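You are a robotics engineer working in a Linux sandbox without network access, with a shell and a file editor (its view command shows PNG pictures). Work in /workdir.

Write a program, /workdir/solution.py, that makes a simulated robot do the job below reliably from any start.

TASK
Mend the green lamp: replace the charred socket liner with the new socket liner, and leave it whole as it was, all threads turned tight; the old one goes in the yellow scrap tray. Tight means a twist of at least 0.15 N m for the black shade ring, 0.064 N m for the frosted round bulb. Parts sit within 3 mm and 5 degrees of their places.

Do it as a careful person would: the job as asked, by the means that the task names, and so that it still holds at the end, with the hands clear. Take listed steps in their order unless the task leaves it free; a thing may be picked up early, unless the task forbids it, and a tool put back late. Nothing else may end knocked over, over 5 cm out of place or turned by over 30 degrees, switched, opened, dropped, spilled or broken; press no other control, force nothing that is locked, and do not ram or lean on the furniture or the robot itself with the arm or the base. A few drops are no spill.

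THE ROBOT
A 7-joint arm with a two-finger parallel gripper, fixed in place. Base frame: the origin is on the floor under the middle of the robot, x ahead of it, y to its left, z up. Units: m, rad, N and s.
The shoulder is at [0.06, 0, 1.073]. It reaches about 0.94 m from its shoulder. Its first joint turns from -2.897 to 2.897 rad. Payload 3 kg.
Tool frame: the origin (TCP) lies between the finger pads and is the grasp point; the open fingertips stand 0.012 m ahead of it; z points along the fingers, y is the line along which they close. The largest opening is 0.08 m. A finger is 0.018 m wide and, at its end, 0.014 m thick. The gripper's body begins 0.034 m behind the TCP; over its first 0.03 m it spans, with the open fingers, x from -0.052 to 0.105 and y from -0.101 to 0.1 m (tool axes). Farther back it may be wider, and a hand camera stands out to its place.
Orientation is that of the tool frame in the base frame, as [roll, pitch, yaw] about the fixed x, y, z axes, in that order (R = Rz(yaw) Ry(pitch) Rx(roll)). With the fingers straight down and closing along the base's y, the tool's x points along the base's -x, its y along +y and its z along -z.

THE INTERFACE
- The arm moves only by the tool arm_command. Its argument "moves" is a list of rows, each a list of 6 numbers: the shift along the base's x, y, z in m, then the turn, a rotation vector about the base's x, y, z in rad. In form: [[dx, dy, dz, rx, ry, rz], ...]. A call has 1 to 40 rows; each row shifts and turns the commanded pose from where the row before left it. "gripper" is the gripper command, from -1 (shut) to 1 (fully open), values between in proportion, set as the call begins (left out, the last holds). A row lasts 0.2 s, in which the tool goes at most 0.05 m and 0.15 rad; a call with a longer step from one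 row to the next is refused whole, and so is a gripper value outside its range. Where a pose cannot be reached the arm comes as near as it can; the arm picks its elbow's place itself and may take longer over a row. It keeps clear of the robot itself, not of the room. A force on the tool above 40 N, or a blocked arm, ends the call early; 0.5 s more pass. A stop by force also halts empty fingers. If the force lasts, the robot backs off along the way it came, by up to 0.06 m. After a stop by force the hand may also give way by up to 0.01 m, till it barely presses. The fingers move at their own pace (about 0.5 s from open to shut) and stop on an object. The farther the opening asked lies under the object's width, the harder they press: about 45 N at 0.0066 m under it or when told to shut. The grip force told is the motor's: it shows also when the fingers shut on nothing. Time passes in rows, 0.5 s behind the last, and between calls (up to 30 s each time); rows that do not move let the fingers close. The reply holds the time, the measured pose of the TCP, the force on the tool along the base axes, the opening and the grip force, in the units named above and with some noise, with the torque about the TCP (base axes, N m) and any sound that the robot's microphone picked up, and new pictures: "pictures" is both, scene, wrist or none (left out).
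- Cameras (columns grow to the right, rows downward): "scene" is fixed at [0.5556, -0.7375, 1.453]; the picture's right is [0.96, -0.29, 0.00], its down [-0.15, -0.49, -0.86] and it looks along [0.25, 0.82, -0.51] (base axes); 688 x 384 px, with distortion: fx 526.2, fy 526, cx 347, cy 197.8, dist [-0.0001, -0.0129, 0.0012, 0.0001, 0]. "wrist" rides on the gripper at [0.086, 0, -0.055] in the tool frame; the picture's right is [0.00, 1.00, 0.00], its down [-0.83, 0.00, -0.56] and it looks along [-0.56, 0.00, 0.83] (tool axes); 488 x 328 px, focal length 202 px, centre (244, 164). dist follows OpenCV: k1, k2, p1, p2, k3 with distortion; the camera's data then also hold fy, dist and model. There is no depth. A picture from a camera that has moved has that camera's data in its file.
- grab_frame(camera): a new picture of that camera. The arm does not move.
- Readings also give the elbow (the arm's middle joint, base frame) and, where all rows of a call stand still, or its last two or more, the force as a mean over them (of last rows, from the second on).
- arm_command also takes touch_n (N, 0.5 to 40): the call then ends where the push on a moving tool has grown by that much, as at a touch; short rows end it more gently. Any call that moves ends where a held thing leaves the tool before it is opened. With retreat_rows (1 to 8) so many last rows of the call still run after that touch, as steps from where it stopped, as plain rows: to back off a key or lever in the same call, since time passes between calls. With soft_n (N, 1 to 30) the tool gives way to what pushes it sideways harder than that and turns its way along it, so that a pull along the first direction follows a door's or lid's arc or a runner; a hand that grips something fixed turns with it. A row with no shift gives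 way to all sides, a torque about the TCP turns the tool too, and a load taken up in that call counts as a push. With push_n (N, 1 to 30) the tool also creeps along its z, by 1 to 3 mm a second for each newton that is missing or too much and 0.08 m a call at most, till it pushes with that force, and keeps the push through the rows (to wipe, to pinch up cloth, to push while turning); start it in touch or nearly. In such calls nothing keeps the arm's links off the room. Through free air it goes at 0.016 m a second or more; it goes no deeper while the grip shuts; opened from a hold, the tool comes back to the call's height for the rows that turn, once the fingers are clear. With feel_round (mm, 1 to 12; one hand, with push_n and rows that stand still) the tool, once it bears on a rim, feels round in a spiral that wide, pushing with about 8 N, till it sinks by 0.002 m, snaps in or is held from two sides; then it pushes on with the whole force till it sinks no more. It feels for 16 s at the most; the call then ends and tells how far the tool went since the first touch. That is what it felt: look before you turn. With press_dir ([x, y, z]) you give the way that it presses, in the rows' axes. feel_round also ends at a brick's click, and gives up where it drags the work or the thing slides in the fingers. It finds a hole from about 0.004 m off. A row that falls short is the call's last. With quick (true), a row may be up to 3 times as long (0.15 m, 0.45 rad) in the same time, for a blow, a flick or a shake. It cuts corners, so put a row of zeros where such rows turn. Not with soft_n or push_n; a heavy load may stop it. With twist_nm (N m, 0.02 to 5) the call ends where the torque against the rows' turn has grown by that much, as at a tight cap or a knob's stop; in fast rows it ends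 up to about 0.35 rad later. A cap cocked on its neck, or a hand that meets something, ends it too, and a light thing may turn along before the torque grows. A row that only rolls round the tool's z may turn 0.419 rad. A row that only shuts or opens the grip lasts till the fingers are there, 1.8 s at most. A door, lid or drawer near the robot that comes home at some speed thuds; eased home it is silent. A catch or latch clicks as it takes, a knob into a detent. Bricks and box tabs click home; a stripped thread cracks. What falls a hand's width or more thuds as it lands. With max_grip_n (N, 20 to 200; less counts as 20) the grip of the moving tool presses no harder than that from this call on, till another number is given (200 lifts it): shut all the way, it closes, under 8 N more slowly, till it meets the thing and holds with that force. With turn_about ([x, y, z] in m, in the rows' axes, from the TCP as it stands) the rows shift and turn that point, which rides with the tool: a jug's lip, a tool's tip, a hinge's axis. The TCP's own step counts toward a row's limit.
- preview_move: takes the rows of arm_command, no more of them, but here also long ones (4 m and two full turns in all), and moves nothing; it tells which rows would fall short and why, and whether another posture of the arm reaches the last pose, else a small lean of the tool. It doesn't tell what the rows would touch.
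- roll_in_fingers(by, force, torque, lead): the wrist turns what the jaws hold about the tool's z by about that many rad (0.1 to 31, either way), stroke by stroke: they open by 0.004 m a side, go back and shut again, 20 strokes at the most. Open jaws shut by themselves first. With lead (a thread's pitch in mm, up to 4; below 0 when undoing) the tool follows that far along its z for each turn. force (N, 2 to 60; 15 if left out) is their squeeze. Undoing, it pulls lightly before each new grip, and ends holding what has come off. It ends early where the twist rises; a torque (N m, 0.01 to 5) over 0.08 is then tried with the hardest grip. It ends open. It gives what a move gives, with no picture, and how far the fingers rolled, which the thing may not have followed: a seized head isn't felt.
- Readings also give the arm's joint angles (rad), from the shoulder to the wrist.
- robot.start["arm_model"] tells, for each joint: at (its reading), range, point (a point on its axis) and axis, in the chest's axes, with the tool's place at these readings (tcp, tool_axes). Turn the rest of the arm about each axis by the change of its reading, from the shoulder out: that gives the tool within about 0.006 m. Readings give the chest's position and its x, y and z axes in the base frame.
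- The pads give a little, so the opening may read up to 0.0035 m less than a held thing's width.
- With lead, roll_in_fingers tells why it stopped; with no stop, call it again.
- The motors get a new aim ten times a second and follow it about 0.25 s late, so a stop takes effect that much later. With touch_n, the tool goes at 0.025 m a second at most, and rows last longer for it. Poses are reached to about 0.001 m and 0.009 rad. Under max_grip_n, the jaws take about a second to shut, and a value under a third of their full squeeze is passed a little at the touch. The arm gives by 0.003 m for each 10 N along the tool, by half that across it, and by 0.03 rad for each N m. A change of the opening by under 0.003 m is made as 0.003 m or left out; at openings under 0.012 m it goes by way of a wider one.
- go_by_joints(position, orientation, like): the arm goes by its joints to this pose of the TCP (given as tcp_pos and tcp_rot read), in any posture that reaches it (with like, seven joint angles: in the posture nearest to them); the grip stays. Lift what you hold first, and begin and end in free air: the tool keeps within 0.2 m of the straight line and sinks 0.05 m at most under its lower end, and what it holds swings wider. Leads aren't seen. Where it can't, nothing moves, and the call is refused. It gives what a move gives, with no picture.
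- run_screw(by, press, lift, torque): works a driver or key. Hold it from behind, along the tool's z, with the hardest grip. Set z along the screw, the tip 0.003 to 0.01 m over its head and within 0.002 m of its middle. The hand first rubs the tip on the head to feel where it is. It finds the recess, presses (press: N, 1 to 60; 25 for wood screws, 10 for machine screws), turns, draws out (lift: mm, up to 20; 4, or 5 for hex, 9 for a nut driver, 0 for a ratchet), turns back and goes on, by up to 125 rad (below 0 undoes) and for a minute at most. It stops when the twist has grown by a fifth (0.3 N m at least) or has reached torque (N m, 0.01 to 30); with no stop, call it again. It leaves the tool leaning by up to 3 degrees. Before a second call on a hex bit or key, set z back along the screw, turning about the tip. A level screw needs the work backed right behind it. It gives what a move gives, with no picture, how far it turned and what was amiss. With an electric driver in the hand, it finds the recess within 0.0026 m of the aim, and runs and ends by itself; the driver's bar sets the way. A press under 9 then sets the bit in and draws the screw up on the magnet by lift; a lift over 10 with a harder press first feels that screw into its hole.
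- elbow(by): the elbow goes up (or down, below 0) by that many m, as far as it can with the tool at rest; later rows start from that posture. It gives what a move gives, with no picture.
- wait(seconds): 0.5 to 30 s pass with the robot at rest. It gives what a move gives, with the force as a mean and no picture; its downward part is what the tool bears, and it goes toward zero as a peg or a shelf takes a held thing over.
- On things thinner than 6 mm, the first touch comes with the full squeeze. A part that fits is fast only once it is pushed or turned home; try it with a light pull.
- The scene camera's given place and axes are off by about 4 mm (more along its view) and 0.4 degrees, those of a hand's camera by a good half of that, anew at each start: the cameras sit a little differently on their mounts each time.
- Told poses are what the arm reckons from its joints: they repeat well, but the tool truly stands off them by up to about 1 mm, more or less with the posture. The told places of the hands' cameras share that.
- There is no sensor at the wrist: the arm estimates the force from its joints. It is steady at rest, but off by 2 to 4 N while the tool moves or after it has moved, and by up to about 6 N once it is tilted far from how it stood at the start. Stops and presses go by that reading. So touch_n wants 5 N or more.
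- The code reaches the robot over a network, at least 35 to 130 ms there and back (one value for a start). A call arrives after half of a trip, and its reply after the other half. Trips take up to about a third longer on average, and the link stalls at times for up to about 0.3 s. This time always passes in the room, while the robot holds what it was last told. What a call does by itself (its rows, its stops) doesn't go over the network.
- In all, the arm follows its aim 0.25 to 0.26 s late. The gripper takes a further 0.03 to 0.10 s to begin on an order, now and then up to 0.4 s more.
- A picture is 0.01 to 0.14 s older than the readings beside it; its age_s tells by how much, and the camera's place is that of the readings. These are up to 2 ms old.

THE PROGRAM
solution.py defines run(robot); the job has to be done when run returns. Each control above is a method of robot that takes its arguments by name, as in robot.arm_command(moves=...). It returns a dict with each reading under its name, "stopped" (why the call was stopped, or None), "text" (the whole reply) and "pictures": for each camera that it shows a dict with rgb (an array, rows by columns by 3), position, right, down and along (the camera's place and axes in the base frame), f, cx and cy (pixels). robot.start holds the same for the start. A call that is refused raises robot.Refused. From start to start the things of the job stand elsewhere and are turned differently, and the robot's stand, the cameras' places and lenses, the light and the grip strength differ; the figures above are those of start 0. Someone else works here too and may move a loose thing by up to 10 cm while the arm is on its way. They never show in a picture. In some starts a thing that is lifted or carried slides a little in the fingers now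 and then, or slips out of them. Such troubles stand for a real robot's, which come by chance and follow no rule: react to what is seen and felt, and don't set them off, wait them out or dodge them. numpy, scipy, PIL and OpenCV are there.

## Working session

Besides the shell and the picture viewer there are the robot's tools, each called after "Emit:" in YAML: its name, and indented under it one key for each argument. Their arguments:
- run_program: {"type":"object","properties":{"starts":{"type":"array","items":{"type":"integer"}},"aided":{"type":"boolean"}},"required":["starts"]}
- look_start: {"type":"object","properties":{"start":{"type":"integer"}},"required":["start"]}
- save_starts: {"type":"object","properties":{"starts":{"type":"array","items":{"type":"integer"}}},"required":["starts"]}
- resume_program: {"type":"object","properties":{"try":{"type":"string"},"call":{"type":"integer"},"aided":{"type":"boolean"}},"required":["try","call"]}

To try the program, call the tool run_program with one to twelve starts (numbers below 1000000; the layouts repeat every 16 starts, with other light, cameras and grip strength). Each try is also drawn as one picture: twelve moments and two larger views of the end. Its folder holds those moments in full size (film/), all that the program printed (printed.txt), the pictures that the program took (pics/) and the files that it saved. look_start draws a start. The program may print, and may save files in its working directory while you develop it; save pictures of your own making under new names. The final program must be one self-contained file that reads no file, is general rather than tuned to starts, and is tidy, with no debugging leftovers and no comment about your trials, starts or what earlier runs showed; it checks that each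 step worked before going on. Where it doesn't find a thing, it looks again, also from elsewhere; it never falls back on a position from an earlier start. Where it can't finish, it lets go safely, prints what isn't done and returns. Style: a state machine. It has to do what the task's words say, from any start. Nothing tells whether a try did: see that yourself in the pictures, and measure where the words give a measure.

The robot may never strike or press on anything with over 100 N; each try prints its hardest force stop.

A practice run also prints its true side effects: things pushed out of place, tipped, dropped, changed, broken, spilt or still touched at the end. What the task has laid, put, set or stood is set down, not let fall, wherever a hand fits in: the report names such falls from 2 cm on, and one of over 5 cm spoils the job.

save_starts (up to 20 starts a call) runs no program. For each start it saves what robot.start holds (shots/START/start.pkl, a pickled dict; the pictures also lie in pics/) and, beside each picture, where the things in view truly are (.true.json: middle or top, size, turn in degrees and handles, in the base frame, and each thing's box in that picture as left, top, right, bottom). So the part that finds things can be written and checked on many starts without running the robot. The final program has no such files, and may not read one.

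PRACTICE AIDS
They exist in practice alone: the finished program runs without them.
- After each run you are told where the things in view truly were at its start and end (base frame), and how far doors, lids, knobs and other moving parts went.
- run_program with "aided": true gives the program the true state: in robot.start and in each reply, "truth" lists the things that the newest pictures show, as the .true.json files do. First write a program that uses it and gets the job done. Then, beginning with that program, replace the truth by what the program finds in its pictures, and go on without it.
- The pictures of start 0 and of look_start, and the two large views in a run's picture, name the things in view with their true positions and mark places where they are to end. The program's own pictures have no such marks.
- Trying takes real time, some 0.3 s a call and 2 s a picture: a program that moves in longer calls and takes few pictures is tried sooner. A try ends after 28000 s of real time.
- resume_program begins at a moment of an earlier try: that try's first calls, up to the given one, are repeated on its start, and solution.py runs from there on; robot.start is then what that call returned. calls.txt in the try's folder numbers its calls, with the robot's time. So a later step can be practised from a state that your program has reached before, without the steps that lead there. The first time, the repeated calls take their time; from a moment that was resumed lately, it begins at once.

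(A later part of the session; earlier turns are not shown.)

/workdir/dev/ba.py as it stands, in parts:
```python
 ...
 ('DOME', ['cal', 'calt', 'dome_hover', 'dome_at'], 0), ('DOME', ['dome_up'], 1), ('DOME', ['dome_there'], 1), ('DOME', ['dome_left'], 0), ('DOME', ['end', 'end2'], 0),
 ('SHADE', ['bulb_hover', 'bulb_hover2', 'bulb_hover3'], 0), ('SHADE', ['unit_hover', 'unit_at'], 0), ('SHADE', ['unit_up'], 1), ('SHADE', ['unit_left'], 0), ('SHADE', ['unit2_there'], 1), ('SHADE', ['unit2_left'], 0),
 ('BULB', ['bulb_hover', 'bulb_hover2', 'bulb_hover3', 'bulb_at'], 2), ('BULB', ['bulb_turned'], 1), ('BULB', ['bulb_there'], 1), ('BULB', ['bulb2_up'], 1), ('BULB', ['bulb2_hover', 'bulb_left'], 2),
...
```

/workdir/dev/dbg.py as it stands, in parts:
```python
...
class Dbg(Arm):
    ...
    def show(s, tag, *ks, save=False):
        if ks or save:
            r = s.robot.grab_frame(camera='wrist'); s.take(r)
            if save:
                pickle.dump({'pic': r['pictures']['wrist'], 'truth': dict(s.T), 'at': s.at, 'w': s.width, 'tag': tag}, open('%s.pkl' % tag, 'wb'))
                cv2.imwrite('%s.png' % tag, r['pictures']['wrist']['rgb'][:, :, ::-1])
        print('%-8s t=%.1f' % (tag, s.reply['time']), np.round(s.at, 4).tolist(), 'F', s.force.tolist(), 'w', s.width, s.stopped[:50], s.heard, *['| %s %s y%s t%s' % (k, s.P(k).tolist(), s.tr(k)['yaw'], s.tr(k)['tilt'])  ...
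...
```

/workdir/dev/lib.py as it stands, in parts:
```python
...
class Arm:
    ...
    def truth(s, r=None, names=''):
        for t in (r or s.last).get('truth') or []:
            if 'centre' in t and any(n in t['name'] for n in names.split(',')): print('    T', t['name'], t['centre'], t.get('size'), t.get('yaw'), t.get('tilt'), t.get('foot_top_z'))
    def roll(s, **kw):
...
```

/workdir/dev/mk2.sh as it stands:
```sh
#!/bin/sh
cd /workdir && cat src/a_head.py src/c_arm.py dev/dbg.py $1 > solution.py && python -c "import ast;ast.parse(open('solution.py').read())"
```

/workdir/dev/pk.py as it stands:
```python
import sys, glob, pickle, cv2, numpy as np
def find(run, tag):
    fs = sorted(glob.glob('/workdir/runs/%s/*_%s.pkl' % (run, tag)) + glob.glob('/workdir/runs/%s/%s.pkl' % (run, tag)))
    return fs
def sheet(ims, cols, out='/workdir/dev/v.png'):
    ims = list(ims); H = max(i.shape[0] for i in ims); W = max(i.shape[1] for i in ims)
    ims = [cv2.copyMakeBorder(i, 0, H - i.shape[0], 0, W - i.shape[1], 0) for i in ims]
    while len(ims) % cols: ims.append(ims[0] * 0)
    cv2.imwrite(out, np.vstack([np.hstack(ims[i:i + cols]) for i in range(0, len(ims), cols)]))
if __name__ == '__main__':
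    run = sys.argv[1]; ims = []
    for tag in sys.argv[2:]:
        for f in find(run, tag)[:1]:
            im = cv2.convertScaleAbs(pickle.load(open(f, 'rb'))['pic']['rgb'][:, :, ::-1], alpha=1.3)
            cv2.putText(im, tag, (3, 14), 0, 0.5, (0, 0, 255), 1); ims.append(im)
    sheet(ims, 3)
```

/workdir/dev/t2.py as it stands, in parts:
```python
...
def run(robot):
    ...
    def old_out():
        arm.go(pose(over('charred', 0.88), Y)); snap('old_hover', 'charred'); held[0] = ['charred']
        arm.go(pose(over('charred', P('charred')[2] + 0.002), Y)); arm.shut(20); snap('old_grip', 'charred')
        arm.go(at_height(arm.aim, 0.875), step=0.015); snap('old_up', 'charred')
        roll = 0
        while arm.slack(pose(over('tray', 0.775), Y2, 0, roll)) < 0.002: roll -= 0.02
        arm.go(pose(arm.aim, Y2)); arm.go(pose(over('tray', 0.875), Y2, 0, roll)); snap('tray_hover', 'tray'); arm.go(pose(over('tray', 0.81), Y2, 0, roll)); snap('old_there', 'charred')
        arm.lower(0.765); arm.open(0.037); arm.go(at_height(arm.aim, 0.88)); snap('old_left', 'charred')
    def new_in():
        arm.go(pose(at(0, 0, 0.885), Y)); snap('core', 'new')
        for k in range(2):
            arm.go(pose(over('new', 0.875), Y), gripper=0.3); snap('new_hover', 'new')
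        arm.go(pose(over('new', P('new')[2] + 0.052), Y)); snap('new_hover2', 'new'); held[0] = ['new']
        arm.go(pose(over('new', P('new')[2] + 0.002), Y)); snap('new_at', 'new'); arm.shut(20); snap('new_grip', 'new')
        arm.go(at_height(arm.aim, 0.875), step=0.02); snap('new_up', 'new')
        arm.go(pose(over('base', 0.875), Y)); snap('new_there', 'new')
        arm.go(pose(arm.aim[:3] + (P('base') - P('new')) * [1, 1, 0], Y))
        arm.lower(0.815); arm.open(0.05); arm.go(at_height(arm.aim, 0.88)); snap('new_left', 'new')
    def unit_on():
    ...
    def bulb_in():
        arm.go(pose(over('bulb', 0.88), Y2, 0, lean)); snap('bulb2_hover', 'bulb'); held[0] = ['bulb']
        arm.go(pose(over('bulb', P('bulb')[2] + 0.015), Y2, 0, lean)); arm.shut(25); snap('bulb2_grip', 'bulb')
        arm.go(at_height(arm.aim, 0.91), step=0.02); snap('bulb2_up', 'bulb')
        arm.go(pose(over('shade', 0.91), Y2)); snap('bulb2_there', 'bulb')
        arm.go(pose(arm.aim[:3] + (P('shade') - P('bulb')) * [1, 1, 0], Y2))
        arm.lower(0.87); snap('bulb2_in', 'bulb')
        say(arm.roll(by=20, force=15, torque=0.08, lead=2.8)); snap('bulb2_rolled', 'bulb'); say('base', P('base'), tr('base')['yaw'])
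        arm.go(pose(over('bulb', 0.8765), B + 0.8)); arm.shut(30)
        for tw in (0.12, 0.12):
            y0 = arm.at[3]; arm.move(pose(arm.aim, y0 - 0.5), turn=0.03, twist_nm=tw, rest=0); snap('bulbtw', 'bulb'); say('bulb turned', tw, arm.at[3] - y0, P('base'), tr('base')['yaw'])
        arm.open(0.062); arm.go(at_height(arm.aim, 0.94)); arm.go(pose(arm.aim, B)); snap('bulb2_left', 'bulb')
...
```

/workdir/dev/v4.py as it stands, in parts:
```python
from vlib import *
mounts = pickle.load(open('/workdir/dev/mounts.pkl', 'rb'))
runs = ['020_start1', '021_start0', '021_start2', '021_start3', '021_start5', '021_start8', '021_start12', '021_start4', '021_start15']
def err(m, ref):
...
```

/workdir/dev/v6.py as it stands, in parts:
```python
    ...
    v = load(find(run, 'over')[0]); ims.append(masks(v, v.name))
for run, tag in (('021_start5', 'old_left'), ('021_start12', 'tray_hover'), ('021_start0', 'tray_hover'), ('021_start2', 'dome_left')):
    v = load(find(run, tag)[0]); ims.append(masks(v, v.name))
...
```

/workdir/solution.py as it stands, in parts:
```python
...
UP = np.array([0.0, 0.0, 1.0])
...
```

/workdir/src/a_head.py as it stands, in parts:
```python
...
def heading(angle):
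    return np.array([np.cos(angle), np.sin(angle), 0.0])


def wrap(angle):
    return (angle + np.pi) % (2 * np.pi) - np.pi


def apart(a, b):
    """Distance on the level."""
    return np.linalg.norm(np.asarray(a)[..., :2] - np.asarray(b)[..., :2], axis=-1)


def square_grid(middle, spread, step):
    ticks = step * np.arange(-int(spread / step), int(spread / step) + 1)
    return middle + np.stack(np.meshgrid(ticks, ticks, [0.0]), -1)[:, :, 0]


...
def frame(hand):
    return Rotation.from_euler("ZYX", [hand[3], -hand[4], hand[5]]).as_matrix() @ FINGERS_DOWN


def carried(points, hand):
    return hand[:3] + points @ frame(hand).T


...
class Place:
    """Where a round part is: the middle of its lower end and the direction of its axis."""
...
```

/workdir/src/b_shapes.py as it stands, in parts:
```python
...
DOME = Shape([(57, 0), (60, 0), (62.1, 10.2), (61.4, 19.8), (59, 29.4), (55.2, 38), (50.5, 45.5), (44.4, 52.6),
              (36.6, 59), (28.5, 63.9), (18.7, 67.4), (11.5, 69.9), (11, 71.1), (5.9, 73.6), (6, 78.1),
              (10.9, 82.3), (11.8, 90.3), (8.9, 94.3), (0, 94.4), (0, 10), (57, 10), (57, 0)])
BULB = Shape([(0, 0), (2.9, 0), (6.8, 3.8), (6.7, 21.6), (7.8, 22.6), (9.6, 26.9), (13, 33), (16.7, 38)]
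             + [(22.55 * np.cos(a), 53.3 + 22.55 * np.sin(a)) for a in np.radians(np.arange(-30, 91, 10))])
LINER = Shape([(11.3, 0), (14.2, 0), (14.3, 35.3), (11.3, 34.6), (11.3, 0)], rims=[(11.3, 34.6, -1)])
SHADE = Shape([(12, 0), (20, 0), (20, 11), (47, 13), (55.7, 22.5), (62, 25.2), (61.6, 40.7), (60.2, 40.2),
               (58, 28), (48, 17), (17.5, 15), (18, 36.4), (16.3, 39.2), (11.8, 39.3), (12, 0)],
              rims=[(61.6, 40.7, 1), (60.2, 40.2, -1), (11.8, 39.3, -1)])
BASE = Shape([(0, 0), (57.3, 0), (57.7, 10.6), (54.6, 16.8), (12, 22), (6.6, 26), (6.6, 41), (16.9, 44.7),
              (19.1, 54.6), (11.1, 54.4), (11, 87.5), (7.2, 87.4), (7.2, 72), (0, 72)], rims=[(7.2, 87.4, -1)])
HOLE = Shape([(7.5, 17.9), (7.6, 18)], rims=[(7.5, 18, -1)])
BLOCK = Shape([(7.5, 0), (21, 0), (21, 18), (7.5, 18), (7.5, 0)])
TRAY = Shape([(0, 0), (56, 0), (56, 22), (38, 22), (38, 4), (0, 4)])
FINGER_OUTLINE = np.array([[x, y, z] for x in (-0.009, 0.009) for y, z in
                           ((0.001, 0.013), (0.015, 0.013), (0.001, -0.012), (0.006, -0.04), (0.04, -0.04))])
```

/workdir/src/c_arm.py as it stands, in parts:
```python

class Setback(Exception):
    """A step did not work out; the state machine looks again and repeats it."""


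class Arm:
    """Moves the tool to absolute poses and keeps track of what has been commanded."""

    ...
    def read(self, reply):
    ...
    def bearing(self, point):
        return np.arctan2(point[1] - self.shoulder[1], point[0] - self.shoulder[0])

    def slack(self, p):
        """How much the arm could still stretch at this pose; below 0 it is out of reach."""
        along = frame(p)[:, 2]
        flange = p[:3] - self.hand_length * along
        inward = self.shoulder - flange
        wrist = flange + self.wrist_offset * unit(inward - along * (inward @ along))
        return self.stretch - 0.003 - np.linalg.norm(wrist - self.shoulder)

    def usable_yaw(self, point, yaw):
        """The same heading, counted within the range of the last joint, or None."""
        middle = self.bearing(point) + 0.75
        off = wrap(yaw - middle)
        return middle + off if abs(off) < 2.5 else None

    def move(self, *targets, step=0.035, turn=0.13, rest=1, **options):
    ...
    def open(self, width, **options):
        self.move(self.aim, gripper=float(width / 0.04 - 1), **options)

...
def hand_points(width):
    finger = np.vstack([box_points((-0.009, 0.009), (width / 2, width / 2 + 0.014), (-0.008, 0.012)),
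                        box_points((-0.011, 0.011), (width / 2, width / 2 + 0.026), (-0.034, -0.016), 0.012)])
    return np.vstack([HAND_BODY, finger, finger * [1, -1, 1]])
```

View /workdir/dev/v.png

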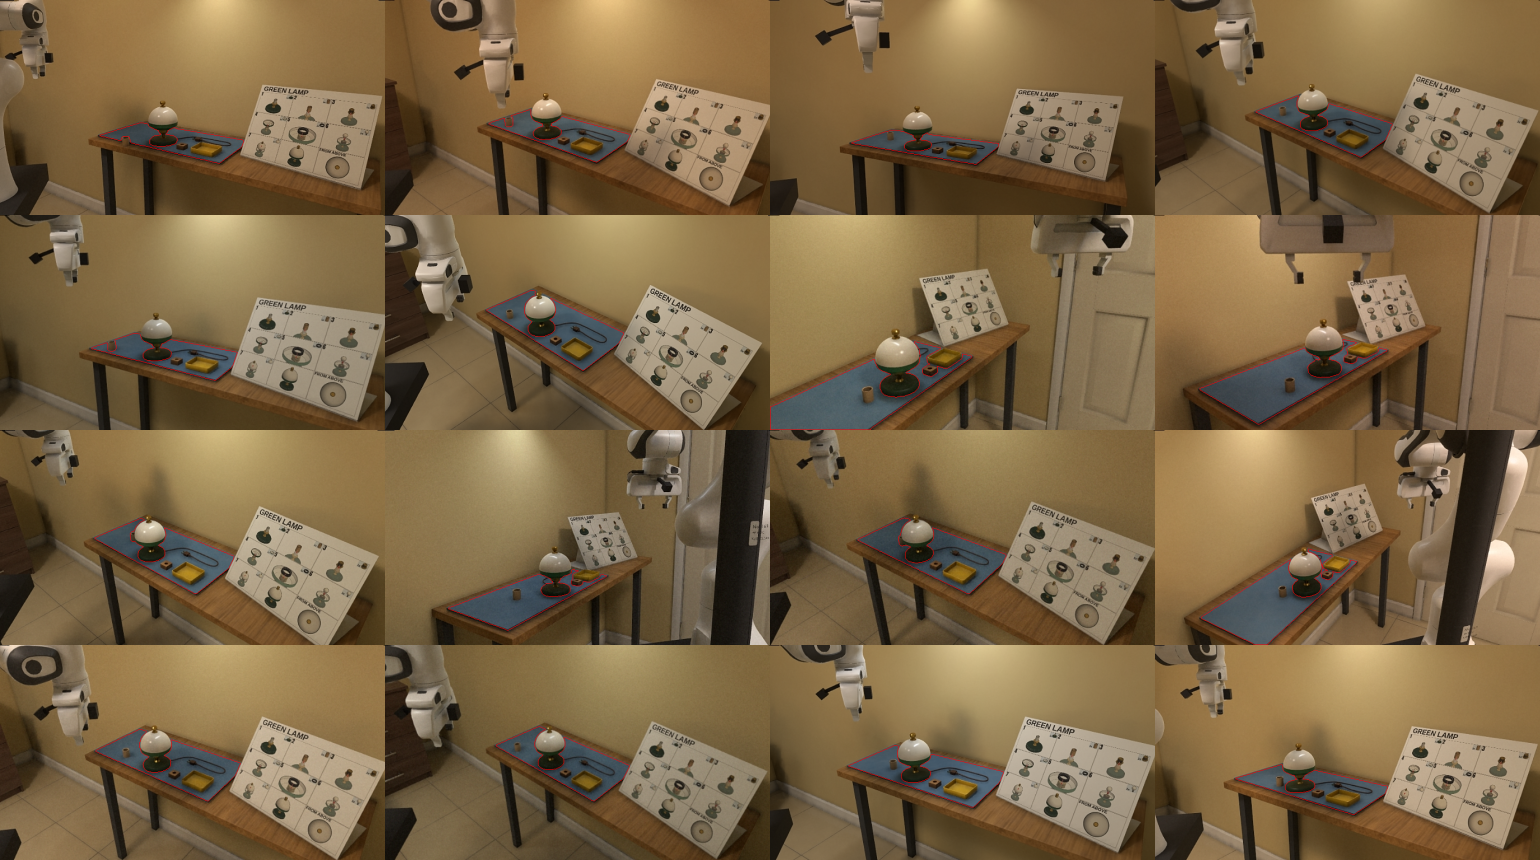

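```bash
cd /workdir; python - <<'EOF'
import re
p='src/c_arm.py'; s=open(p).read()
s=s.replace('''

class Setback(Exception):
    """A step did not work out; the state machine looks again and repeats it."""

''','''

# ---------------------------------------------------------------- the arm
''',1)
s=s.replace('''    def usable_yaw(self, point, yaw):
        """The same heading, counted within the range of the last joint, or None."""
        middle = self.bearing(point) + 0.75
        off = wrap(yaw - middle)
        return middle + off if abs(off) < 2.5 else None
''','''    def within_reach(self, p):
        p = p.copy()
        p[:3] += min(1.1 * self.slack(p), 0) * heading(self.bearing(p))
        return p

    def usable_yaws(self, point, yaws):
        """Those of the headings that the last joint allows, counted within its range."""
        middle = self.bearing(point) + 0.75
        off = wrap(np.asarray(yaws) - middle)
        return middle + off[np.abs(off) < 2.4]
''')
s=s.replace("width / 2 + 0.026), (-0.034, -0.016), 0.012)","width / 2 + 0.031), (-0.034, -0.016), 0.012)")
open(p,'w').write(s)
p='src/b_vision.py'; s=open(p).read()
s=s.replace('''

class Shape:''','''

class Shape:''',1)
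open(p,'w').write(s)
EOF
cat > src/d_bench.py <<'EOF'


# ---------------------------------------------------------------- what is where

class Thing:
    """`seat`: the height of its foot in the lamp. `grip`: the height of the fingers over its foot. `width`: what
    they then read. `opening` and `force`: how they come and squeeze. `tilt`: the most the hand may be tilted."""

    def __init__(self, name, shape, seat=None, grip=0.0, width=0.0, opening=0.0, force=200, tilt=0.0, outline=None):
        self.name, self.shape, self.outline, self.seat = name, shape, outline or shape, seat
        self.grip, self.width, self.opening, self.force, self.tilt = grip, width, opening, force, tilt
        self.place = None
        self.seated = False
        self.spin = 0.0


class Rectangle:
    """The smallest level rectangle round some points. Its second axis is the short one, away from the robot."""

    def __init__(self, points):
        middle, size, angle = cv2.minAreaRect(points[:, :2].astype(np.float32))
        self.middle = np.r_[middle, points[0, 2]]
        self.half = np.sort(size)[::-1] / 2
        across = heading(np.radians(angle + 90 * (size[0] > size[1])))
        across *= np.sign(across @ self.middle)
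        self.axes = np.array([np.cross(across, UP), across])
        self.yaw = np.arctan2(across[1], across[0])

    def local(self, points):
        return (points - self.middle) @ self.axes.T

    def inside_by(self, points):
        return (self.half - np.abs(self.local(points))).min(axis=-1)

    def grid(self, step, beyond=0.0):
        along, across = (np.linspace(-x, x, int(2 * x / step) + 2) for x in self.half + beyond)
        return self.middle + np.stack(np.meshgrid(along, across), -1).reshape(-1, 2) @ self.axes


def rectangle_of(mask, grid):
    patch = largest_patch(mask)
    return None if patch is None else Rectangle(grid[patch[:, 0, 1], patch[:, 0, 0]])


def board_in(view, level):
    """The blue board as one picture shows it, if it lay at that level."""
    grid = square_grid(view.position * FLAT + level * UP, 2.0, 0.008)
    board = rectangle_of(view.shows(view.blue(), grid), grid)
    return board if board and board.half.prod() > 0.01 else None


def dome_in(view):
    """The dome is the largest bright round patch over the board."""
    blue, brightness = view.blue(), view.soft.sum(axis=-1)
    board = cv2.fillConvexPoly(np.zeros_like(view.clear), cv2.convexHull(largest_patch(blue)), 1)
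    pale = board & ~blue & ~view.yellow() & (brightness > np.median(brightness[blue]))
    _, radius, _, pixel = cv2.minMaxLoc(cv2.distanceTransform(pale.astype(np.uint8), cv2.DIST_L2, 5))
    best = None, 0.0
    for size in (0.048, 0.054, 0.06):
        guess = Place(view.position + view.ray(pixel) * view.f * size / max(radius, 1) - 0.022 * UP)
        found = fit(DOME, view, sweep(DOME, view, guess, 0.025, 0.012)[0], 0.02, 0.002)
        best = max(best, found, key=lambda x: x[1])
    return best[0] if best[1] > SURE else None


def calibrate(views, dome):
    """The camera's true mount and the dome's true place, from views of it with the hand turned in many ways."""
    mount, loose = np.zeros(6), np.array([0.002, 0.002, 0.004, 0.004, 0.004, 0.004])
    for spread in (0.015, 0.004):
        rows, sides = [np.c_[np.zeros((6, 3)), np.diag(1 / loose)]], [-mount / loose]
        for view in views:
            view.remount(mount)
            place, support = fit(DOME, view, sweep(DOME, view, dome, spread, spread)[0], 0.02, 0.002)
            if support > SURE:
                middle = place.along(0.035)
                rows.append(np.c_[np.eye(3), -view.axes.T, -np.cross(view.axes, middle - view.position).T] / 0.0004)
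                sides.append(middle / 0.0004)
        if len(rows) <= len(views):
            raise Setback("the dome does not show well from all sides")
        solution = np.linalg.lstsq(np.vstack(rows), np.concatenate(sides), rcond=None)[0]
        dome, mount = Place(solution[:3] - 0.035 * UP), mount + solution[3:]
    for view in views:
        view.remount(mount)
    return mount, dome


class Bench:
    """What the robot knows of the board and the things on it."""

    TILE = 0.06

    def __init__(self, dome, views):
        self.base = Thing("lamp", BASE, 0.0)
        self.dome = Thing("dome", DOME, 0.087, 0.087, 0.0228, 0.05, tilt=0.6)
        self.bulb = Thing("bulb", BULB, 0.072, 0.0533, 0.0435, 0.062, force=25)
        self.shade = Thing("shade", SHADE, 0.054, 0.03, 0.049, 0.06, tilt=0.1)
        self.old = Thing("charred liner", LINER, 0.054, 0.022, 0.028, 0.036, force=20, tilt=0.5)
        self.new = Thing("new liner", LINER, 0.054, 0.022, 0.028, 0.04, force=20, tilt=0.5)
        self.block = Thing("bulb block", BLOCK, outline=HOLE)
        self.tray = Thing("scrap tray", TRAY)
        self.things = [self.base, self.dome, self.bulb, self.shade, self.old, self.new, self.block, self.tray]
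        self.held, self.grip = None, None
        self.base.place = Place(dome.foot - self.dome.seat * UP)
        self.level = self.base.place.foot[2]
        for part in (self.base, self.dome, self.bulb, self.shade, self.old):
            part.place, part.seated = self.seat(part), True
        grid = square_grid(self.base.place.foot, 0.6, 0.004)
        blue = np.any([view.shows(view.blue(), grid) for view in views], axis=0)
        self.board = rectangle_of(blue, grid)
        self.clutter = grid[~blue & (self.board.inside_by(grid) > 0.012)]

    def seat(self, part):
        return Place(self.base.place.along(part.seat))

    def bodies(self, *without):
        return [(thing.shape, thing.place) for thing in self.things if thing.place and thing not in without]

    def tray_side(self):
        return self.board.axes[0] * np.sign((self.tray.place.foot - self.base.place.foot) @ self.board.axes[0])

    def gaps(self, points, *without):
        """From the points to each thing."""
        return [shape.distance(place.local(points)).min() for shape, place in self.bodies(*without)]

    def wall_gaps(self, points):
        """From the points to the board, and to what stands behind it and beyond its end with the tray."""
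        offsets = points - self.board.middle
        return [offsets[:, 2].min() + 0.006, self.board.half[1] + 0.03 - (offsets @ self.board.axes[1]).max(),
                self.board.half[0] + 0.025 - (offsets @ self.tray_side()).max()]

    def in_sight(self, thing, view):
        """The share of the thing that the picture should show."""
        points = thing.place.foot + thing.outline.points @ thing.place.axes
        shown = view.sees(view.project(points)[0])
        for shape, place in self.bodies(thing):
            shown &= ~shape.hides(place, points, view.position)
        return shown.mean()

    def match(self, thing, view, guess, spread=0.008, rise=0.0, height=0.005, lean=0.01):
        view.blockers = self.bodies(thing)
        return fit(thing.outline, view, sweep(thing.outline, view, guess, spread, rise)[0], height, lean)

    def tray_in(self, view):
        grid, yellow = square_grid(self.board.middle, 0.4, 0.0015), view.yellow()
        tray = rectangle_of(view.shows(yellow, grid + 0.002 * UP) & view.shows(yellow, grid + 0.021 * UP), grid)
        return Place(tray.middle) if tray and np.abs(tray.half - TRAY_HALF).max() < 0.006 else None

    def scan(self, thing, view):
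        """Search a whole picture for a thing."""
        if thing is self.tray:
            return self.tray_in(view)
        view.blockers = self.bodies(thing)
        guesses = [Place(point) for point in self.board.grid(self.TILE, 0.03)]
        hits = sorted((sweep(thing.outline, view, guess, 0.55 * self.TILE) for guess in guesses), key=lambda x: -x[1])
        fits = [fit(thing.outline, view, place, 0.005, 0.01) for place, _ in hits[:6]]
        return fits
EOF
cat >> src/b_shapes.py <<'EOF'
TRAY_HALF = np.array([0.049, 0.041])
SURE = 0.55
EOF
cat > dev/vlib.py <<'EOF'
import sys, os, glob, pickle, time
sys.path.insert(0, '/workdir/dev')
from pk import find, sheet
for f in ('a_head', 'b_vision', 'b_shapes', 'c_arm', 'd_bench', 'e_plan', 'f_job'):
    if os.path.exists('/workdir/src/%s.py' % f): exec(compile(open('/workdir/src/%s.py' % f).read(), f, 'exec'))
np.set_printoptions(suppress=True, linewidth=170, precision=2)
MOUNTS = pickle.load(open('/workdir/dev/mounts.pkl', 'rb'))
RUNS = ['020_start1', '021_start0', '021_start2', '021_start3', '021_start5', '021_start8', '021_start12', '021_start4', '021_start15']
U = np.array([1, -1, 0]) / 2 ** .5; V = np.array([1, 1, 0]) / 2 ** .5
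def cover(v):
    for side in (1, -1): v.cover(carried((FINGER_OUTLINE + [0, v.d['w'] / 2, 0]) * [1, side, 1], v.d['at']))
def load(f, mount=None, fingers=True):
    d = pickle.load(open(f, 'rb'))
    if mount is None: mount = d['mount'] if 'mount' in d else MOUNTS[f.split('/')[-2].split('_')[1]]
    v = View(d['pic'], mount); v.d = d; v.name = f.split('/')[-2][4:] + '/' + f.split('/')[-1][:-4]
    if fingers: cover(v)
    return v
def tr(v, k): return [t for n, t in v.d['truth'].items() if k in n][0]
def foot(v, k):
    t = tr(v, k); return np.array([t['centre'][0], t['centre'][1], t['foot_top_z'][0]])
def draw(v, items, size=480, pad=12, gain=1.4):
    E = [s.edges(p, v, 3.5) for s, p in items]
    px = np.vstack([v.project(e[0])[0] for e in E if len(e[0])] or [np.array([[0, 0], [488, 328.]])])
    lo, hi = px.min(0) - pad, px.max(0) + pad; k = size / (hi - lo).max()
    M = np.array([[k, 0, -lo[0] * k], [0, k, -lo[1] * k]])
    im = cv2.warpAffine(cv2.convertScaleAbs(v.d['pic']['rgb'][:, :, ::-1], alpha=gain), M, (size, int((hi - lo)[1] * k)), flags=cv2.INTER_CUBIC)
    for e in E:
        if not len(e[0]): continue
        m, s = edge_misses(v, e, 1.5)
        for p, mm, ss in zip(v.project(e[0])[0], m, s):
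            cv2.circle(im, tuple(np.round((p - lo) * k * 16).astype(int).tolist()), 20, (0, 255, 0) if ss > 5 and abs(mm) < .8 else (0, 0, 255), -1, cv2.LINE_AA, 4)
    cv2.putText(im, v.name, (3, 14), 0, 0.45, (255, 255, 0), 1); return im
def uv(p, L): return np.array([(p - L) @ U, (p - L) @ V, p[2] - 0.751]) * 1000
EOF
cat > dev/v8.py <<'EOF'
from vlib import *
for run in RUNS:
    t0=time.time()
    views=[load(f,np.zeros(6)) for f in find(run,'over')+find(run,'cal')+find(run,'calt')]
    L=foot(views[1],'dome')
    b=board_in(views[0],0.773); d=dome_in(views[0]); t1=time.time()
    if d is None: print(run,'NO DOME'); continue
    m,d2=calibrate(views[1:],d); views[0].remount(m); t2=time.time()
    B=Bench(d2,views)
    print(run,'first',(d.foot-L)*1000,'cal',(d2.foot-L)*1000,'mount err',(m-MOUNTS[run.split('_')[1]])*1000,'board',uv(B.board.middle,L),B.board.half*1000,round(np.degrees(B.board.yaw),1),'t %.1f %.1f'%(t1-t0,t2-t1))
    print('   tray',[None if p is None else uv(p.foot,L)[:2] for p in map(B.tray_in,views)])
    for th in (B.new,B.block):
        for v in views:
            t0=time.time(); fs=sorted(B.scan(th,v),key=lambda x:-x[1]); out=[]
            for p,s in fs:
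                if all(apart(p.foot,q.foot)>0.01 for q,_ in out): out.append((p,s))
            print('   ',th.name[:5],v.name[-7:],' | '.join('%s %.2f'%(uv(p.foot,L).round(),s) for p,s in out[:3]),'t %.1f'%(time.time()-t0))
        if th is B.new: print('     true',uv(foot(views[0],'new'),L)); B.new.place=Place(foot(views[0],'new'))
    if len(sys.argv)>1 and run==RUNS[int(sys.argv[1])]: break
EOF
cd dev; python v8.py 3; nproc
```

```text
020_start1 first [-1.43  2.14 -2.84] cal [ 0.12  0.32 -1.1 ] mount err [ 0.13 -0.66  1.04 -0.16 -0.79 -1.57] board [-8.63 75.27 -1.1 ] [316.78 148.49] 45.0 t 0.7 4.5
   tray [array([219.41,  -9.06]), None, array([218.88, -10.12]), None, None]
    new l 01_over [-140.   74.   -1.] 0.93 | [188. 280.   1.] 0.49 | [110. -29.  -1.] 0.43 t 0.5
    new l /02_cal [240.  18.  -2.] 0.51 | [236. -35.  -1.] 0.42 | [100.  84.  -0.] 0.33 t 0.7
    new l /03_cal [-141.   73.   -1.] 0.91 | [-347.   18.   -1.] 0.46 | [124. -89.  -1.] 0.24 t 0.9
    new l /04_cal [-140.   73.   -0.] 0.94 | [-342.   91.   -2.] 0.28 | [111. -12.  -1.] 0.24 t 0.7
    new l 05_calt [-140.   73.   -1.] 0.91 | [ 74. -33.  -2.] 0.34 | [240. -22.  -2.] 0.31 t 0.7
     true [-141.42   73.54    0.  ]
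    bulb  01_over [115. -25.  -2.] 0.99 | [262. -40.  -1.] 0.61 | [182.  25.  -1.] 0.58 t 0.2
    bulb  /02_cal [116. 249.  -1.] 0.44 | [159.  34.  -2.] 0.41 | [ -4. -93.  -0.] 0.32 t 0.2
    bulb  /03_cal [113. -25.  -0.] 0.99 | [181. -42.  -1.] 0.44 | [-150.   84.   -1.] 0.00 t 0.3
    bulb  /04_cal [113. -24.   1.] 0.99 | [  23. -110.   -1.] 0.43 | [-298.  239.   -2.] 0.38 t 0.3
    bulb  05_calt [114. -25.  -1.] 1.00 | [257.  10.  -1.] 0.57 | [182. -41.  -1.] 0.50 t 0.2
021_start0 first [3.37 0.27 0.4 ] cal [ 0.89 -0.19 -0.5 ] mount err [-0.09 -0.39  0.4  -1.4   0.67 -0.21] board [-7.72 75.45 -0.5 ] [316.78 148.49] 45.0 t 0.8 4.4
   tray [array([219.79,  -8.87]), None, array([219.26,  -9.4 ]), None, None]
    new l 01_over [-155.   39.   -1.] 0.95 | [111. -28.  -1.] 0.44 | [243. -45.   0.] 0.38 t 0.7
    new l /02_cal [240.  19.  -1.] 0.59 | [237. -34.   0.] 0.44 | [107.  86.  -2.] 0.41 t 0.7
    new l /03_cal [-155.   38.    0.] 0.94 | [107.  72.   0.] 0.31 | [112. -25.  -2.] 0.30 t 0.9
    new l /04_cal [-154.   37.    1.] 0.92 | [112. -13.  -1.] 0.27 | [-316.   52.   -0.] 0.00 t 0.7
    new l 05_calt [236. -41.   1.] 0.37 | [ 74. -43.  -1.] 0.37 | [-152.   34.   -1.] 0.37 t 0.7
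     true [-155.56   36.77    0.  ]
    bulb  01_over [115. -23.  -1.] 0.99 | [261. -40.   0.] 0.82 | [355.  34.  -1.] 0.53 t 0.2
    bulb  /02_cal [105.  93.  -0.] 0.39 | [120.  87.  -1.] 0.35 | [-129. -123.    0.] 0.30 t 0.2
    bulb  /03_cal [115. -24.  -1.] 0.99 | [182.  25.  -1.] 0.53 | [181. -41.  -1.] 0.42 t 0.3
    bulb  /04_cal [114. -24.   2.] 0.99 | [-135.   43.   -0.] 0.36 | [  20. -104.   -0.] 0.29 t 0.3
    bulb  05_calt [115. -24.  -1.] 0.99 | [257.   9.  -1.] 0.56 | [258. -22.  -1.] 0.52 t 0.2
021_start2 first [ 2.15  1.39 -0.79] cal [ 1.18 -0.66  0.66] mount err [-0.92  0.64 -0.41  1.47  5.13 -1.95] board [-8.9  74.72  0.66] [318.56 149.39] 45.3 t 0.7 4.5
   tray [array([218.62,  -8.55]), None, array([219.15,  -8.55]), None, None]
    new l 01_over [-122.   23.    0.] 0.91 | [242. -44.   1.] 0.44 | [110. -28.   1.] 0.43 t 0.7
    new l /02_cal [239.  20.   1.] 0.53 | [237. -33.   1.] 0.47 | [-56. 238.   1.] 0.20 t 0.8
    new l /03_cal [-120.   22.    2.] 0.91 | [154. -88.  -0.] 0.24 | [126. -89.   1.] 0.21 t 1.0
    new l /04_cal [-120.   22.    2.] 0.91 | [-343.  249.    0.] 0.36 | [-341.   88.   -0.] 0.34 t 0.8
    new l 05_calt [-120.   22.    2.] 0.93 | [ 75. -38.  -0.] 0.41 | [-140.   45.   -3.] 0.29 t 0.7
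     true [-121.62   22.63    0.  ]
    bulb  01_over [114. -24.   1.] 0.99 | [260. -39.   1.] 0.71 | [181. -39.   1.] 0.61 t 0.2
    bulb  /02_cal [115. 257.   0.] 0.40 | [ -88. -117.    1.] 0.36 | [-90. -94.   1.] 0.23 t 0.3
    bulb  /03_cal [115. -24.   1.] 1.00 | [181. -40.   1.] 0.54 | [181.  25.   1.] 0.47 t 0.3
    bulb  /04_cal [115. -24.   3.] 0.99 | [  20. -120.    1.] 0.47 | [-297.  134.   -0.] 0.42 t 0.3
    bulb  05_calt [184. -40.  -0.] 0.54 | [165.  17.   1.] 0.51 | [240. 110.   1.] 0.48 t 0.3
021_start3 first [ 1.33  0.33 -0.41] cal [0.05 0.03 0.08] mount err [-0.17  0.36  0.2   1.44  0.38  4.07] board [-11.3   75.     0.08] [316.78 148.49] 45.0 t 0.7 4.9
   tray [array([217.27,  -9.85]), None, array([218.33, -10.38]), None, None]
    new l 01_over [-85.  52.   1.] 0.74 | [110. -31.  -0.] 0.49 | [106.  69.   0.] 0.31 t 0.7
    new l /02_cal [-85.  52.   3.] 0.88 | [233.  19.   1.] 0.51 | [102.  84.   0.] 0.44 t 0.8
    new l /03_cal [111. -25.  -3.] 0.42 | [-248.  -90.   -0.] 0.31 | [107.  71.   0.] 0.30 t 1.0
    new l /04_cal [-85.  51.   0.] 0.88 | [47. 15.  0.] 0.42 | [113. -25.  -1.] 0.27 t 0.6
    new l 05_calt [238.  11.  -2.] 0.36 | [310.  16.  -1.] 0.30 | [143. -25.  -1.] 0.27 t 0.7
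     true [-84.85  52.33   0.  ]
    bulb  01_over [114. -24.  -1.] 0.74 | [259. -40.   0.] 0.72 | [184.  24.   1.] 0.58 t 0.3
    bulb  /02_cal [106.  89.   0.] 0.38 | [-82.  51.   1.] 0.36 | [253.  20.   0.] 0.00 t 0.3
    bulb  /03_cal [114. -25.  -2.] 0.98 | [180. -41.   0.] 0.47 | [141. 122.   0.] 0.39 t 0.3
    bulb  /04_cal [114. -26.  -1.] 0.98 | [  42. -105.   -0.] 0.55 | [-298.  174.   -1.] 0.44 t 0.3
    bulb  05_calt [163.  15.  -0.] 0.53 | [290.  87.   1.] 0.46 | [256.  10.  -0.] 0.45 t 0.2
2
```

```bash
cd /workdir; cat >> dev/vlib.py <<'EOF'
KEYS = dict(base='base', dome='dome', bulb='bulb', shade='shell', old='charred', new='new')
def true_bench(run, cache={}):
    if run not in cache:
        views = [load(f) for f in find(run, 'over') + find(run, 'cal') + find(run, 'calt')]
        cache[run] = Place(foot(views[1], 'dome')), views
    B = Bench(*cache[run]); L = B.base.place.foot
    B.block.place = Place(L + 0.115 * U - 0.025 * V); B.tray.place = Place(L + 0.218 * U - 0.01 * V)
    return B
def sync(B, v):
    for a, k in KEYS.items():
        try: getattr(B, a).place = Place(foot(v, k))
        except IndexError: pass
    try:
        s = tr(v, 'shade'); B.shade.place = Place([s['centre'][0], s['centre'][1], s['foot_top_z'][1] - 0.0407])
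    except IndexError: pass
    B.base.place = Place(np.r_[B.base.place.foot[:2], 0.751])
    for t in B.things:
        if t.seat is not None and t.place: t.seated = apart(t.place.foot, B.base.place.foot) < 0.004 and abs(t.place.foot[2] - 0.751 - t.seat) < 0.004
HELD = dict(dome='dome', dome2='dome', bulb='bulb', bulb2='bulb', unit='shade', unit2='shade', old='old', new='new', tray='old')
def held_in(B, v):
    tag = v.d['tag']; a, _, b = tag.partition('_')
    if b in ('up', 'there', 'turned', 'low') or tag == 'tray_hover': return getattr(B, HELD[a])
EOF
cat > dev/v9.py <<'EOF'
from vlib import *
res={}
for run in RUNS:
    B=true_bench(run)
    for f in sorted(glob.glob('/workdir/runs/%s/*.pkl'%run)):
        v=load(f,fingers=False); part=held_in(B,v)
        if not part: continue
        sync(B,v); h=v.d['at']; true=part.place.foot.copy()
        guess=Place(h[:3]-part.grip*UP)
        t0=time.time(); p,s=B.match(part,v,guess,0.003,0.02,0.01,0.1); dt=time.time()-t0
        p2,s2=B.match(part,v,guess,0.003,0.02,0.01,0.005)
        Y=np.array([heading(h[3]),heading(h[3]+np.pi/2),UP])
        res.setdefault(part.name,[]).append((v.name,s,Y@(p.foot-guess.foot)*1000,Y@(p.foot-true)*1000,np.degrees(Y@p.axis)[:2],tr(v,KEYS[HELD[v.d['tag'].split('_')[0]]])['tilt'],s2,Y@(p2.foot-true)*1000,dt))
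for k,r in res.items():
    print(k,len(r),'support',np.percentile([x[1] for x in r],[0,10,50,100]),'tight',np.percentile([x[6] for x in r],[0,10,50,100]),'t',np.mean([x[8] for x in r]).round(2))
    for i,n in ((2,'vs nominal'),(3,'vs true'),(7,'tight vs true'),(4,'lean deg')):
        a=np.array([x[i] for x in r]); print('   ',n,'median',np.median(a,0),'sd',a.std(0),'max',np.abs(a).max(0))
    for x in r:
        if x[1]<0.6 or np.abs(x[3]).max()>2.5 or np.abs(x[4]).max()>2.5: print('      ',x[0],'%.2f'%x[1],x[2],x[3],x[4],x[5],'%.2f'%x[6],x[7])
pickle.dump(res,open('/tmp/res9.pkl','wb'))
EOF
cd dev; time python v9.py
```

```text
dome 28 support [0.56 0.65 0.74 0.79] tight [0.47 0.62 0.73 0.79] t 0.22
    vs nominal median [ 0.35 -0.21  1.75] sd [0.67 0.36 0.93] max [2.   0.73 2.89]
    vs true median [ 0.06 -0.13  0.05] sd [0.42 0.46 0.37] max [1.46 1.1  0.86]
    tight vs true median [ 0.06 -0.13  0.11] sd [0.33 0.45 0.38] max [1.05 1.1  0.9 ]
    lean deg median [0.18 0.05] sd [1.27 0.22] max [4.82 0.55]
       start5/10_dome_there 0.69 [-0.19  0.43  1.01] [-0.56  0.25 -0.09] [ 4.82 -0.29] 0 0.68 [0.36 0.24 0.03]
       start12/09_dome_up 0.56 [ 2.   -0.61  0.51] [1.46 0.05 0.01] [-1.75  0.43] 0 0.47 [ 1.05  0.08 -0.11]
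       start12/10_dome_there 0.64 [ 1.01 -0.01  1.08] [0.43 0.4  0.68] [-2.84  0.08] 0 0.62 [-0.19  0.41  0.65]
       start12/62_dome2_up 0.60 [ 1.79 -0.17  1.33] [0.   0.56 0.13] [-0.42 -0.04] 0 0.60 [-0.12  0.55  0.12]
bulb 31 support [0.17 0.71 0.9  0.95] tight [0.16 0.51 0.89 0.96] t 0.14
    vs nominal median [ 0.2  -0.14 -0.06] sd [0.93 0.82 4.69] max [ 3.3   2.65 16.68]
    vs true median [ 0.14 -0.11  0.03] sd [19.79  4.04 10.52] max [111.59  22.41  55.38]
    tight vs true median [-0.22 -0.16 -0.02] sd [19.79  3.55 10.58] max [111.86  19.82  56.51]
    lean deg median [-0.56 -0.03] sd [0.96 0.74] max [4.94 2.8 ]
       start8/17_bulb_up 0.17 [  2.91   2.65 -16.59] [ 3.93  2.71 12.21] [-3.23 -0.79] 0 0.19 [ 4.49  1.53 10.14]
       start8/18_bulb_turned 0.17 [  1.73  -0.16 -13.28] [ 1.09  1.04 15.32] [-4.94 -0.89] 0 0.16 [-0.46  0.51 14.35]
       start8/19_bulb_there 0.21 [  3.3   -2.18 -16.68] [-111.59   22.41  -55.38] [-2.37 -2.8 ] 0 0.24 [-111.86   19.82  -56.51]
shade 22 support [0.7  0.73 0.77 0.81] tight [0.71 0.73 0.77 0.81] t 0.41
    vs nominal median [ 0.34 -0.18  0.33] sd [0.76 0.24 0.79] max [1.62 0.46 1.72]
    vs true median [ 0.15 -0.17  0.48] sd [0.36 0.4  0.34] max [1.18 0.96 0.98]
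    tight vs true median [ 0.14 -0.17  0.48] sd [0.36 0.4  0.34] max [1.14 0.94 0.99]
    lean deg median [-0.09  0.06] sd [0.2 0.1] max [0.61 0.38]
charred liner 14 support [0.25 0.32 0.64 0.74] tight [0.24 0.3  0.63 0.74] t 0.16
    vs nominal median [ 0.55 -0.35  2.78] sd [0.69 1.56 1.8 ] max [1.64 4.54 4.25]
    vs true median [ 0.18 -0.35  0.07] sd [0.68 1.66 1.99] max [1.4  4.57 6.05]
    tight vs true median [ 0.09 -0.3   0.06] sd [0.92 1.31 2.34] max [2.46 4.5  7.92]
    lean deg median [-0.04  0.2 ] sd [1.02 1.17] max [3.25 2.95]
       start0/31_tray_hover 0.59 [ 0.87 -0.21  2.85] [ 0.38 -0.28 -0.05] [ 0.39 -0.12] 0 0.59 [ 0.48 -0.31 -0.07]
       start5/31_tray_hover 0.44 [ 0.66 -2.45  4.01] [ 0.02 -2.52  2.01] [0.23 2.95] 9 0.40 [ 0.21 -1.78  1.87]
       start5/32_old_there 0.44 [ 0.44 -2.13  4.08] [-0.34 -2.34  1.98] [-0.18  2.94] 9 0.42 [-0.2  -1.54  1.87]
       start12/30_old_up 0.56 [ 1.51 -0.38  2.32] [ 1.09  0.33 -1.08] [-0.06  0.66] 1 0.55 [ 1.1   0.48 -1.08]
       start12/31_tray_hover 0.25 [-0.72 -4.54  4.25] [-0.86 -4.54  6.05] [1.85 2.95] 30 0.24 [-2.46 -2.33  7.92]
       start12/32_old_there 0.27 [ 1.25 -4.29  3.17] [ 0.68 -4.57  4.77] [-3.25  0.15] 30 0.26 [-0.03 -4.5   4.69]
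new liner 10 support [0.75 0.83 0.88 0.94] tight [0.75 0.8  0.88 0.94] t 0.15
    vs nominal median [0.02 0.01 2.97] sd [0.99 0.29 2.43] max [2.4  0.54 3.64]
    vs true median [ 0.76 -0.18 -0.16] sd [0.35 0.25 0.28] max [1.4  0.66 0.76]
    tight vs true median [ 0.79 -0.27 -0.15] sd [0.37 0.27 0.28] max [1.38 0.66 0.75]
    lean deg median [ 0.15 -0.12] sd [0.25 0.69] max [0.52 1.4 ]
real	0m49.003s
user	0m46.231s
sys	0m4.259s
```

```bash
cd /workdir; cat > dev/v10.py <<'EOF'
from vlib import *
res=[]
for run in RUNS:
    B=true_bench(run)
    for f in sorted(glob.glob('/workdir/runs/%s/*.pkl'%run)):
        v=load(f); tag=v.d['tag']
        if not tag.endswith(('hover','hover2','hover3','up','there','left','core','low','end','over','rolled')): continue
        if run.endswith('8') and 'bulb' in tag and 'hover' not in tag: continue
        sync(B,v); held=held_in(B,v)
        if held: held.place=Place(v.d['at'][:3]+held.grip*np.array(frame(v.d['at'])[:,2] if held is not B.dome else -UP), -frame(v.d['at'])[:,2] if held is not B.dome else UP)
        marker=B.dome if B.dome.seated else B.shade if B.shade.seated else B.base
        for t in B.things[:-1]:
            if t is held or (t.seated and t is not marker and not tag.startswith(('bulb_hover','old_hover','new_left','bulb2_rolled'))): continue
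            share=B.in_sight(t,v)
            if share<0.1: continue
            p,s=B.match(t,v,Place(t.place.foot+[0.002,-0.002,0]),height=0.002 if t.seated else 0.005)
            pts=t.outline.edges(p,v)[0]
            d=np.linalg.norm(t.place.foot-v.position)
            res.append((t.name+(' seated' if t.seated else ''),v.name,share,s,(p.foot-t.place.foot)*1000,d,len(pts),np.degrees(p.lean)))
pickle.dump(res,open('/tmp/res10.pkl','wb'))
EOF
cat > dev/v10b.py <<'EOF'
import pickle,numpy as np
np.set_printoptions(suppress=True, linewidth=170, precision=2)
res=pickle.load(open('/tmp/res10.pkl','rb'))
for k in sorted(set(r[0] for r in res)):
    print(k)
    for lo,hi in ((0.1,0.3),(0.3,0.5),(0.5,0.7),(0.7,0.9),(0.9,1.1)):
        r=[x for x in res if x[0]==k and lo<=x[2]<hi]
        if not r: continue
        e=np.array([x[4] for x in r]); w=min(r,key=lambda x:x[3])
        print('   share %.1f n=%3d'%(lo,len(r)),'support',np.percentile([x[3] for x in r],[0,10,50]),'xy',np.percentile(np.hypot(e[:,0],e[:,1]),[50,90,100]),'z',np.percentile(abs(e[:,2]),[50,100]),'worst',w[1],'d=%.2f'%w[5])
EOF
cd dev; time python v10.py; python v10b.py
```

```text
bulb
   share 0.1 n=  6 support [0.   0.19 0.43] xy [3.48 6.63 8.73] z [0.64 1.1 ] worst start0/32_old_there d=0.22
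   share 0.5 n=  1 support [0.95 0.95 0.95] xy [1. 1. 1.] z [0.41 0.41] worst start5/33_old_left d=0.27
   share 0.7 n= 58 support [0.9  0.94 0.96] xy [0.8  1.44 1.73] z [0.1  1.24] worst start12/22_unit_hover d=0.23
   share 0.9 n=  5 support [0.5  0.55 0.99] xy [1.13 1.79 1.81] z [0.22 1.53] worst start8/22_unit_hover d=0.14
bulb block
   share 0.1 n=  9 support [0.   0.   0.13] xy [3.78 6.79 8.46] z [0.01 0.15] worst start5/21_bulb_left d=0.20
   share 0.3 n= 23 support [0. 0. 0.] xy [2.83 2.83 2.83] z [0.   0.14] worst start1/22_unit_hover d=0.23
   share 0.5 n= 30 support [0. 0. 0.] xy [2.83 2.83 3.16] z [0.   0.29] worst start0/22_unit_hover d=0.23
   share 0.7 n=  4 support [0.66 0.71 0.89] xy [1.41 1.75 1.76] z [0.58 1.83] worst start5/17_bulb_up d=0.28
   share 0.9 n= 63 support [0.49 0.8  0.99] xy [0.83 1.73 3.53] z [0.75 4.34] worst start12/01_over d=0.42
bulb seated
   share 0.7 n= 24 support [0.65 0.68 0.82] xy [0.71 1.57 1.85] z [0.49 1.17] worst start12/12_bulb_hover d=0.19
   share 0.9 n=  2 support [0.62 0.66 0.81] xy [0.57 0.67 0.7 ] z [0.45 0.85] worst start8/14_bulb_hover3 d=0.18
charred liner
   share 0.1 n=  4 support [0.93 0.95 0.99] xy [0.59 1.45 1.79] z [0.23 0.36] worst start2/41_new_there d=0.29
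   share 0.3 n= 17 support [0.57 0.7  0.96] xy [0.38 1.7  1.88] z [0.58 2.52] worst start1/52_bulb2_up d=0.21
   share 0.5 n= 11 support [0.77 0.8  0.98] xy [1.2  2.34 2.55] z [0.82 1.6 ] worst start5/53_bulb2_up d=0.22
   share 0.7 n=  2 support [0.96 0.96 0.97] xy [3.07 3.31 3.37] z [1.18 1.89] worst start12/46_unit2_there d=0.30
   share 0.9 n= 28 support [0.64 0.71 0.92] xy [1.77 3.72 4.99] z [0.68 2.91] worst start12/56_bulb2_rolled d=0.32
charred liner seated
   share 0.5 n=  5 support [0.42 0.43 0.63] xy [0.34 1.6  2.1 ] z [0.44 3.65] worst start12/28_old_hover d=0.16
dome
   share 0.1 n= 26 support [0.62 0.65 0.79] xy [ 6.67 12.44 17.1 ] z [1.87 7.43] worst start0/40_new_up d=0.26
   share 0.3 n= 19 support [0.64 0.71 0.81] xy [ 9.5  12.64 15.52] z [1.96 6.7 ] worst start5/40_new_up d=0.31
   share 0.5 n= 19 support [0.7  0.72 0.77] xy [ 8.72 11.7  14.08] z [4.25 5.66] worst start8/22_unit_hover d=0.34
   share 0.7 n= 13 support [0.65 0.67 0.78] xy [ 8.67 10.44 13.29] z [3.5  4.94] worst start2/36_new_hover d=0.27
   share 0.9 n= 51 support [0.63 0.7  0.8 ] xy [1.53 7.47 8.98] z [0.64 4.15] worst start12/59_bulb2_left d=0.36
dome seated
   share 0.5 n=  4 support [0.93 0.93 0.94] xy [0.58 0.96 1.  ] z [0.11 0.18] worst start12/65_end d=0.17
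   share 0.7 n= 18 support [0.9  0.92 0.97] xy [0.59 1.42 1.82] z [0.13 0.63] worst start4/01_over d=0.34
lamp seated
   share 0.1 n= 26 support [0.   0.13 0.83] xy [ 1.11 10.3  12.21] z [0.29 1.18] worst start0/32_old_there d=0.32
   share 0.5 n= 22 support [0.78 0.78 0.83] xy [0.78 1.43 1.74] z [0.29 1.66] worst start2/37_new_hover2 d=0.18
   share 0.7 n=  6 support [0.86 0.88 0.89] xy [1.14 1.69 1.74] z [0.57 0.87] worst start0/33_old_left d=0.35
   share 0.9 n= 18 support [0.76 0.81 0.89] xy [0.77 1.49 1.59] z [0.14 0.36] worst start12/41_new_there d=0.20
new liner
   share 0.1 n=  5 support [0.   0.31 0.79] xy [0.43 1.86 2.76] z [0.26 0.97] worst start5/31_tray_hover d=0.54
   share 0.3 n=  9 support [0.76 0.79 0.88] xy [0.71 4.4  4.65] z [0.4  1.27] worst start2/31_tray_hover d=0.46
   share 0.5 n= 16 support [0.61 0.74 0.87] xy [ 0.96  2.11 11.35] z [0.59 3.73] worst start8/13_bulb_hover2 d=0.35
   share 0.7 n=  5 support [0.95 0.95 0.95] xy [0.92 2.65 3.79] z [0.22 0.8 ] worst start5/28_old_hover d=0.28
   share 0.9 n= 63 support [0.65 0.87 0.92] xy [0.96 1.68 2.41] z [0.52 1.95] worst start8/01_over d=0.39
new liner seated
   share 0.5 n=  5 support [0.49 0.57 0.79] xy [0.63 1.03 1.11] z [0.76 1.02] worst start12/42_new_left d=0.16
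shade
   share 0.3 n=  3 support [0.85 0.85 0.85] xy [1.47 1.49 1.5 ] z [0.14 0.67] worst start2/40_new_up d=0.25
   share 0.5 n=  4 support [0.68 0.74 0.88] xy [0.32 0.36 0.37] z [0.26 0.63] worst start12/37_new_hover2 d=0.20
   share 0.9 n= 18 support [0.62 0.63 0.93] xy [0.47 1.26 1.69] z [0.5  0.81] worst start12/40_new_up d=0.25
shade seated
   share 0.1 n=  4 support [0.54 0.56 0.65] xy [0.95 3.15 3.97] z [0.29 1.21] worst start2/19_bulb_there d=0.22
   share 0.5 n= 54 support [0.51 0.69 0.88] xy [0.85 1.48 1.72] z [0.58 1.02] worst start12/21_bulb_left d=0.24
   share 0.7 n= 13 support [0.82 0.89 0.93] xy [0.54 1.37 1.93] z [0.73 0.98] worst start12/22_unit_hover d=0.16
real	0m50.290s
user	0m48.033s
sys	0m2.406s
```

```bash
cd /workdir/dev; cat > v11.py <<'EOF'
from vlib import *
ims=[]
for run,tag in (('021_start0','old_hover'),('021_start2','new_hover'),('021_start0','dome_left'),('021_start12','bulb2_left')):
    B=true_bench(run); v=load(find(run,tag)[0]); sync(B,v)
    p,s=B.match(B.dome,v,B.dome.place); print(v.name,s,(p.foot-B.dome.place.foot)*1000,np.degrees(p.lean),tr(v,'dome'))
    ims+=[draw(v,[(DOME,B.dome.place)],380),draw(v,[(DOME,p)],380)]
sheet(ims,4)
EOF
python v11.py
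```

```text
start0/28_old_hover 0.765832 [ 0.36 11.17 -4.53] 0.683619295441839 {'name': 'opal lamp dome', 'centre': [0.613, 0.514, 0.798], 'size': [0.124, 0.124, 0.095], 'yaw': -29.0, 'tilt': 0, 'foot_top_z': [0.751, 0.846]}
start2/35_new_hover 0.6916526 [ 4.02  3.1  -2.17] 0.4238609844429285 {'name': 'opal lamp dome', 'centre': [0.611, 0.585, 0.798], 'size': [0.124, 0.124, 0.095], 'yaw': -30.0, 'tilt': 0, 'foot_top_z': [0.751, 0.846]}
start0/11_dome_left 0.94385844 [-0.23  0.1  -0.02] 0.08178930307318039 {'name': 'opal lamp dome', 'centre': [0.613, 0.514, 0.798], 'size': [0.124, 0.124, 0.095], 'yaw': -29.0, 'tilt': 0, 'foot_top_z': [0.751, 0.846]}
start12/59_bulb2_left 0.6506201 [ 0.61  4.53 -2.28] 0.09601205334108137 {'name': 'opal lamp dome', 'centre': [0.716, 0.617, 0.798], 'size': [0.124, 0.124, 0.095], 'yaw': -32.0, 'tilt': 0, 'foot_top_z': [0.751, 0.846]}
```

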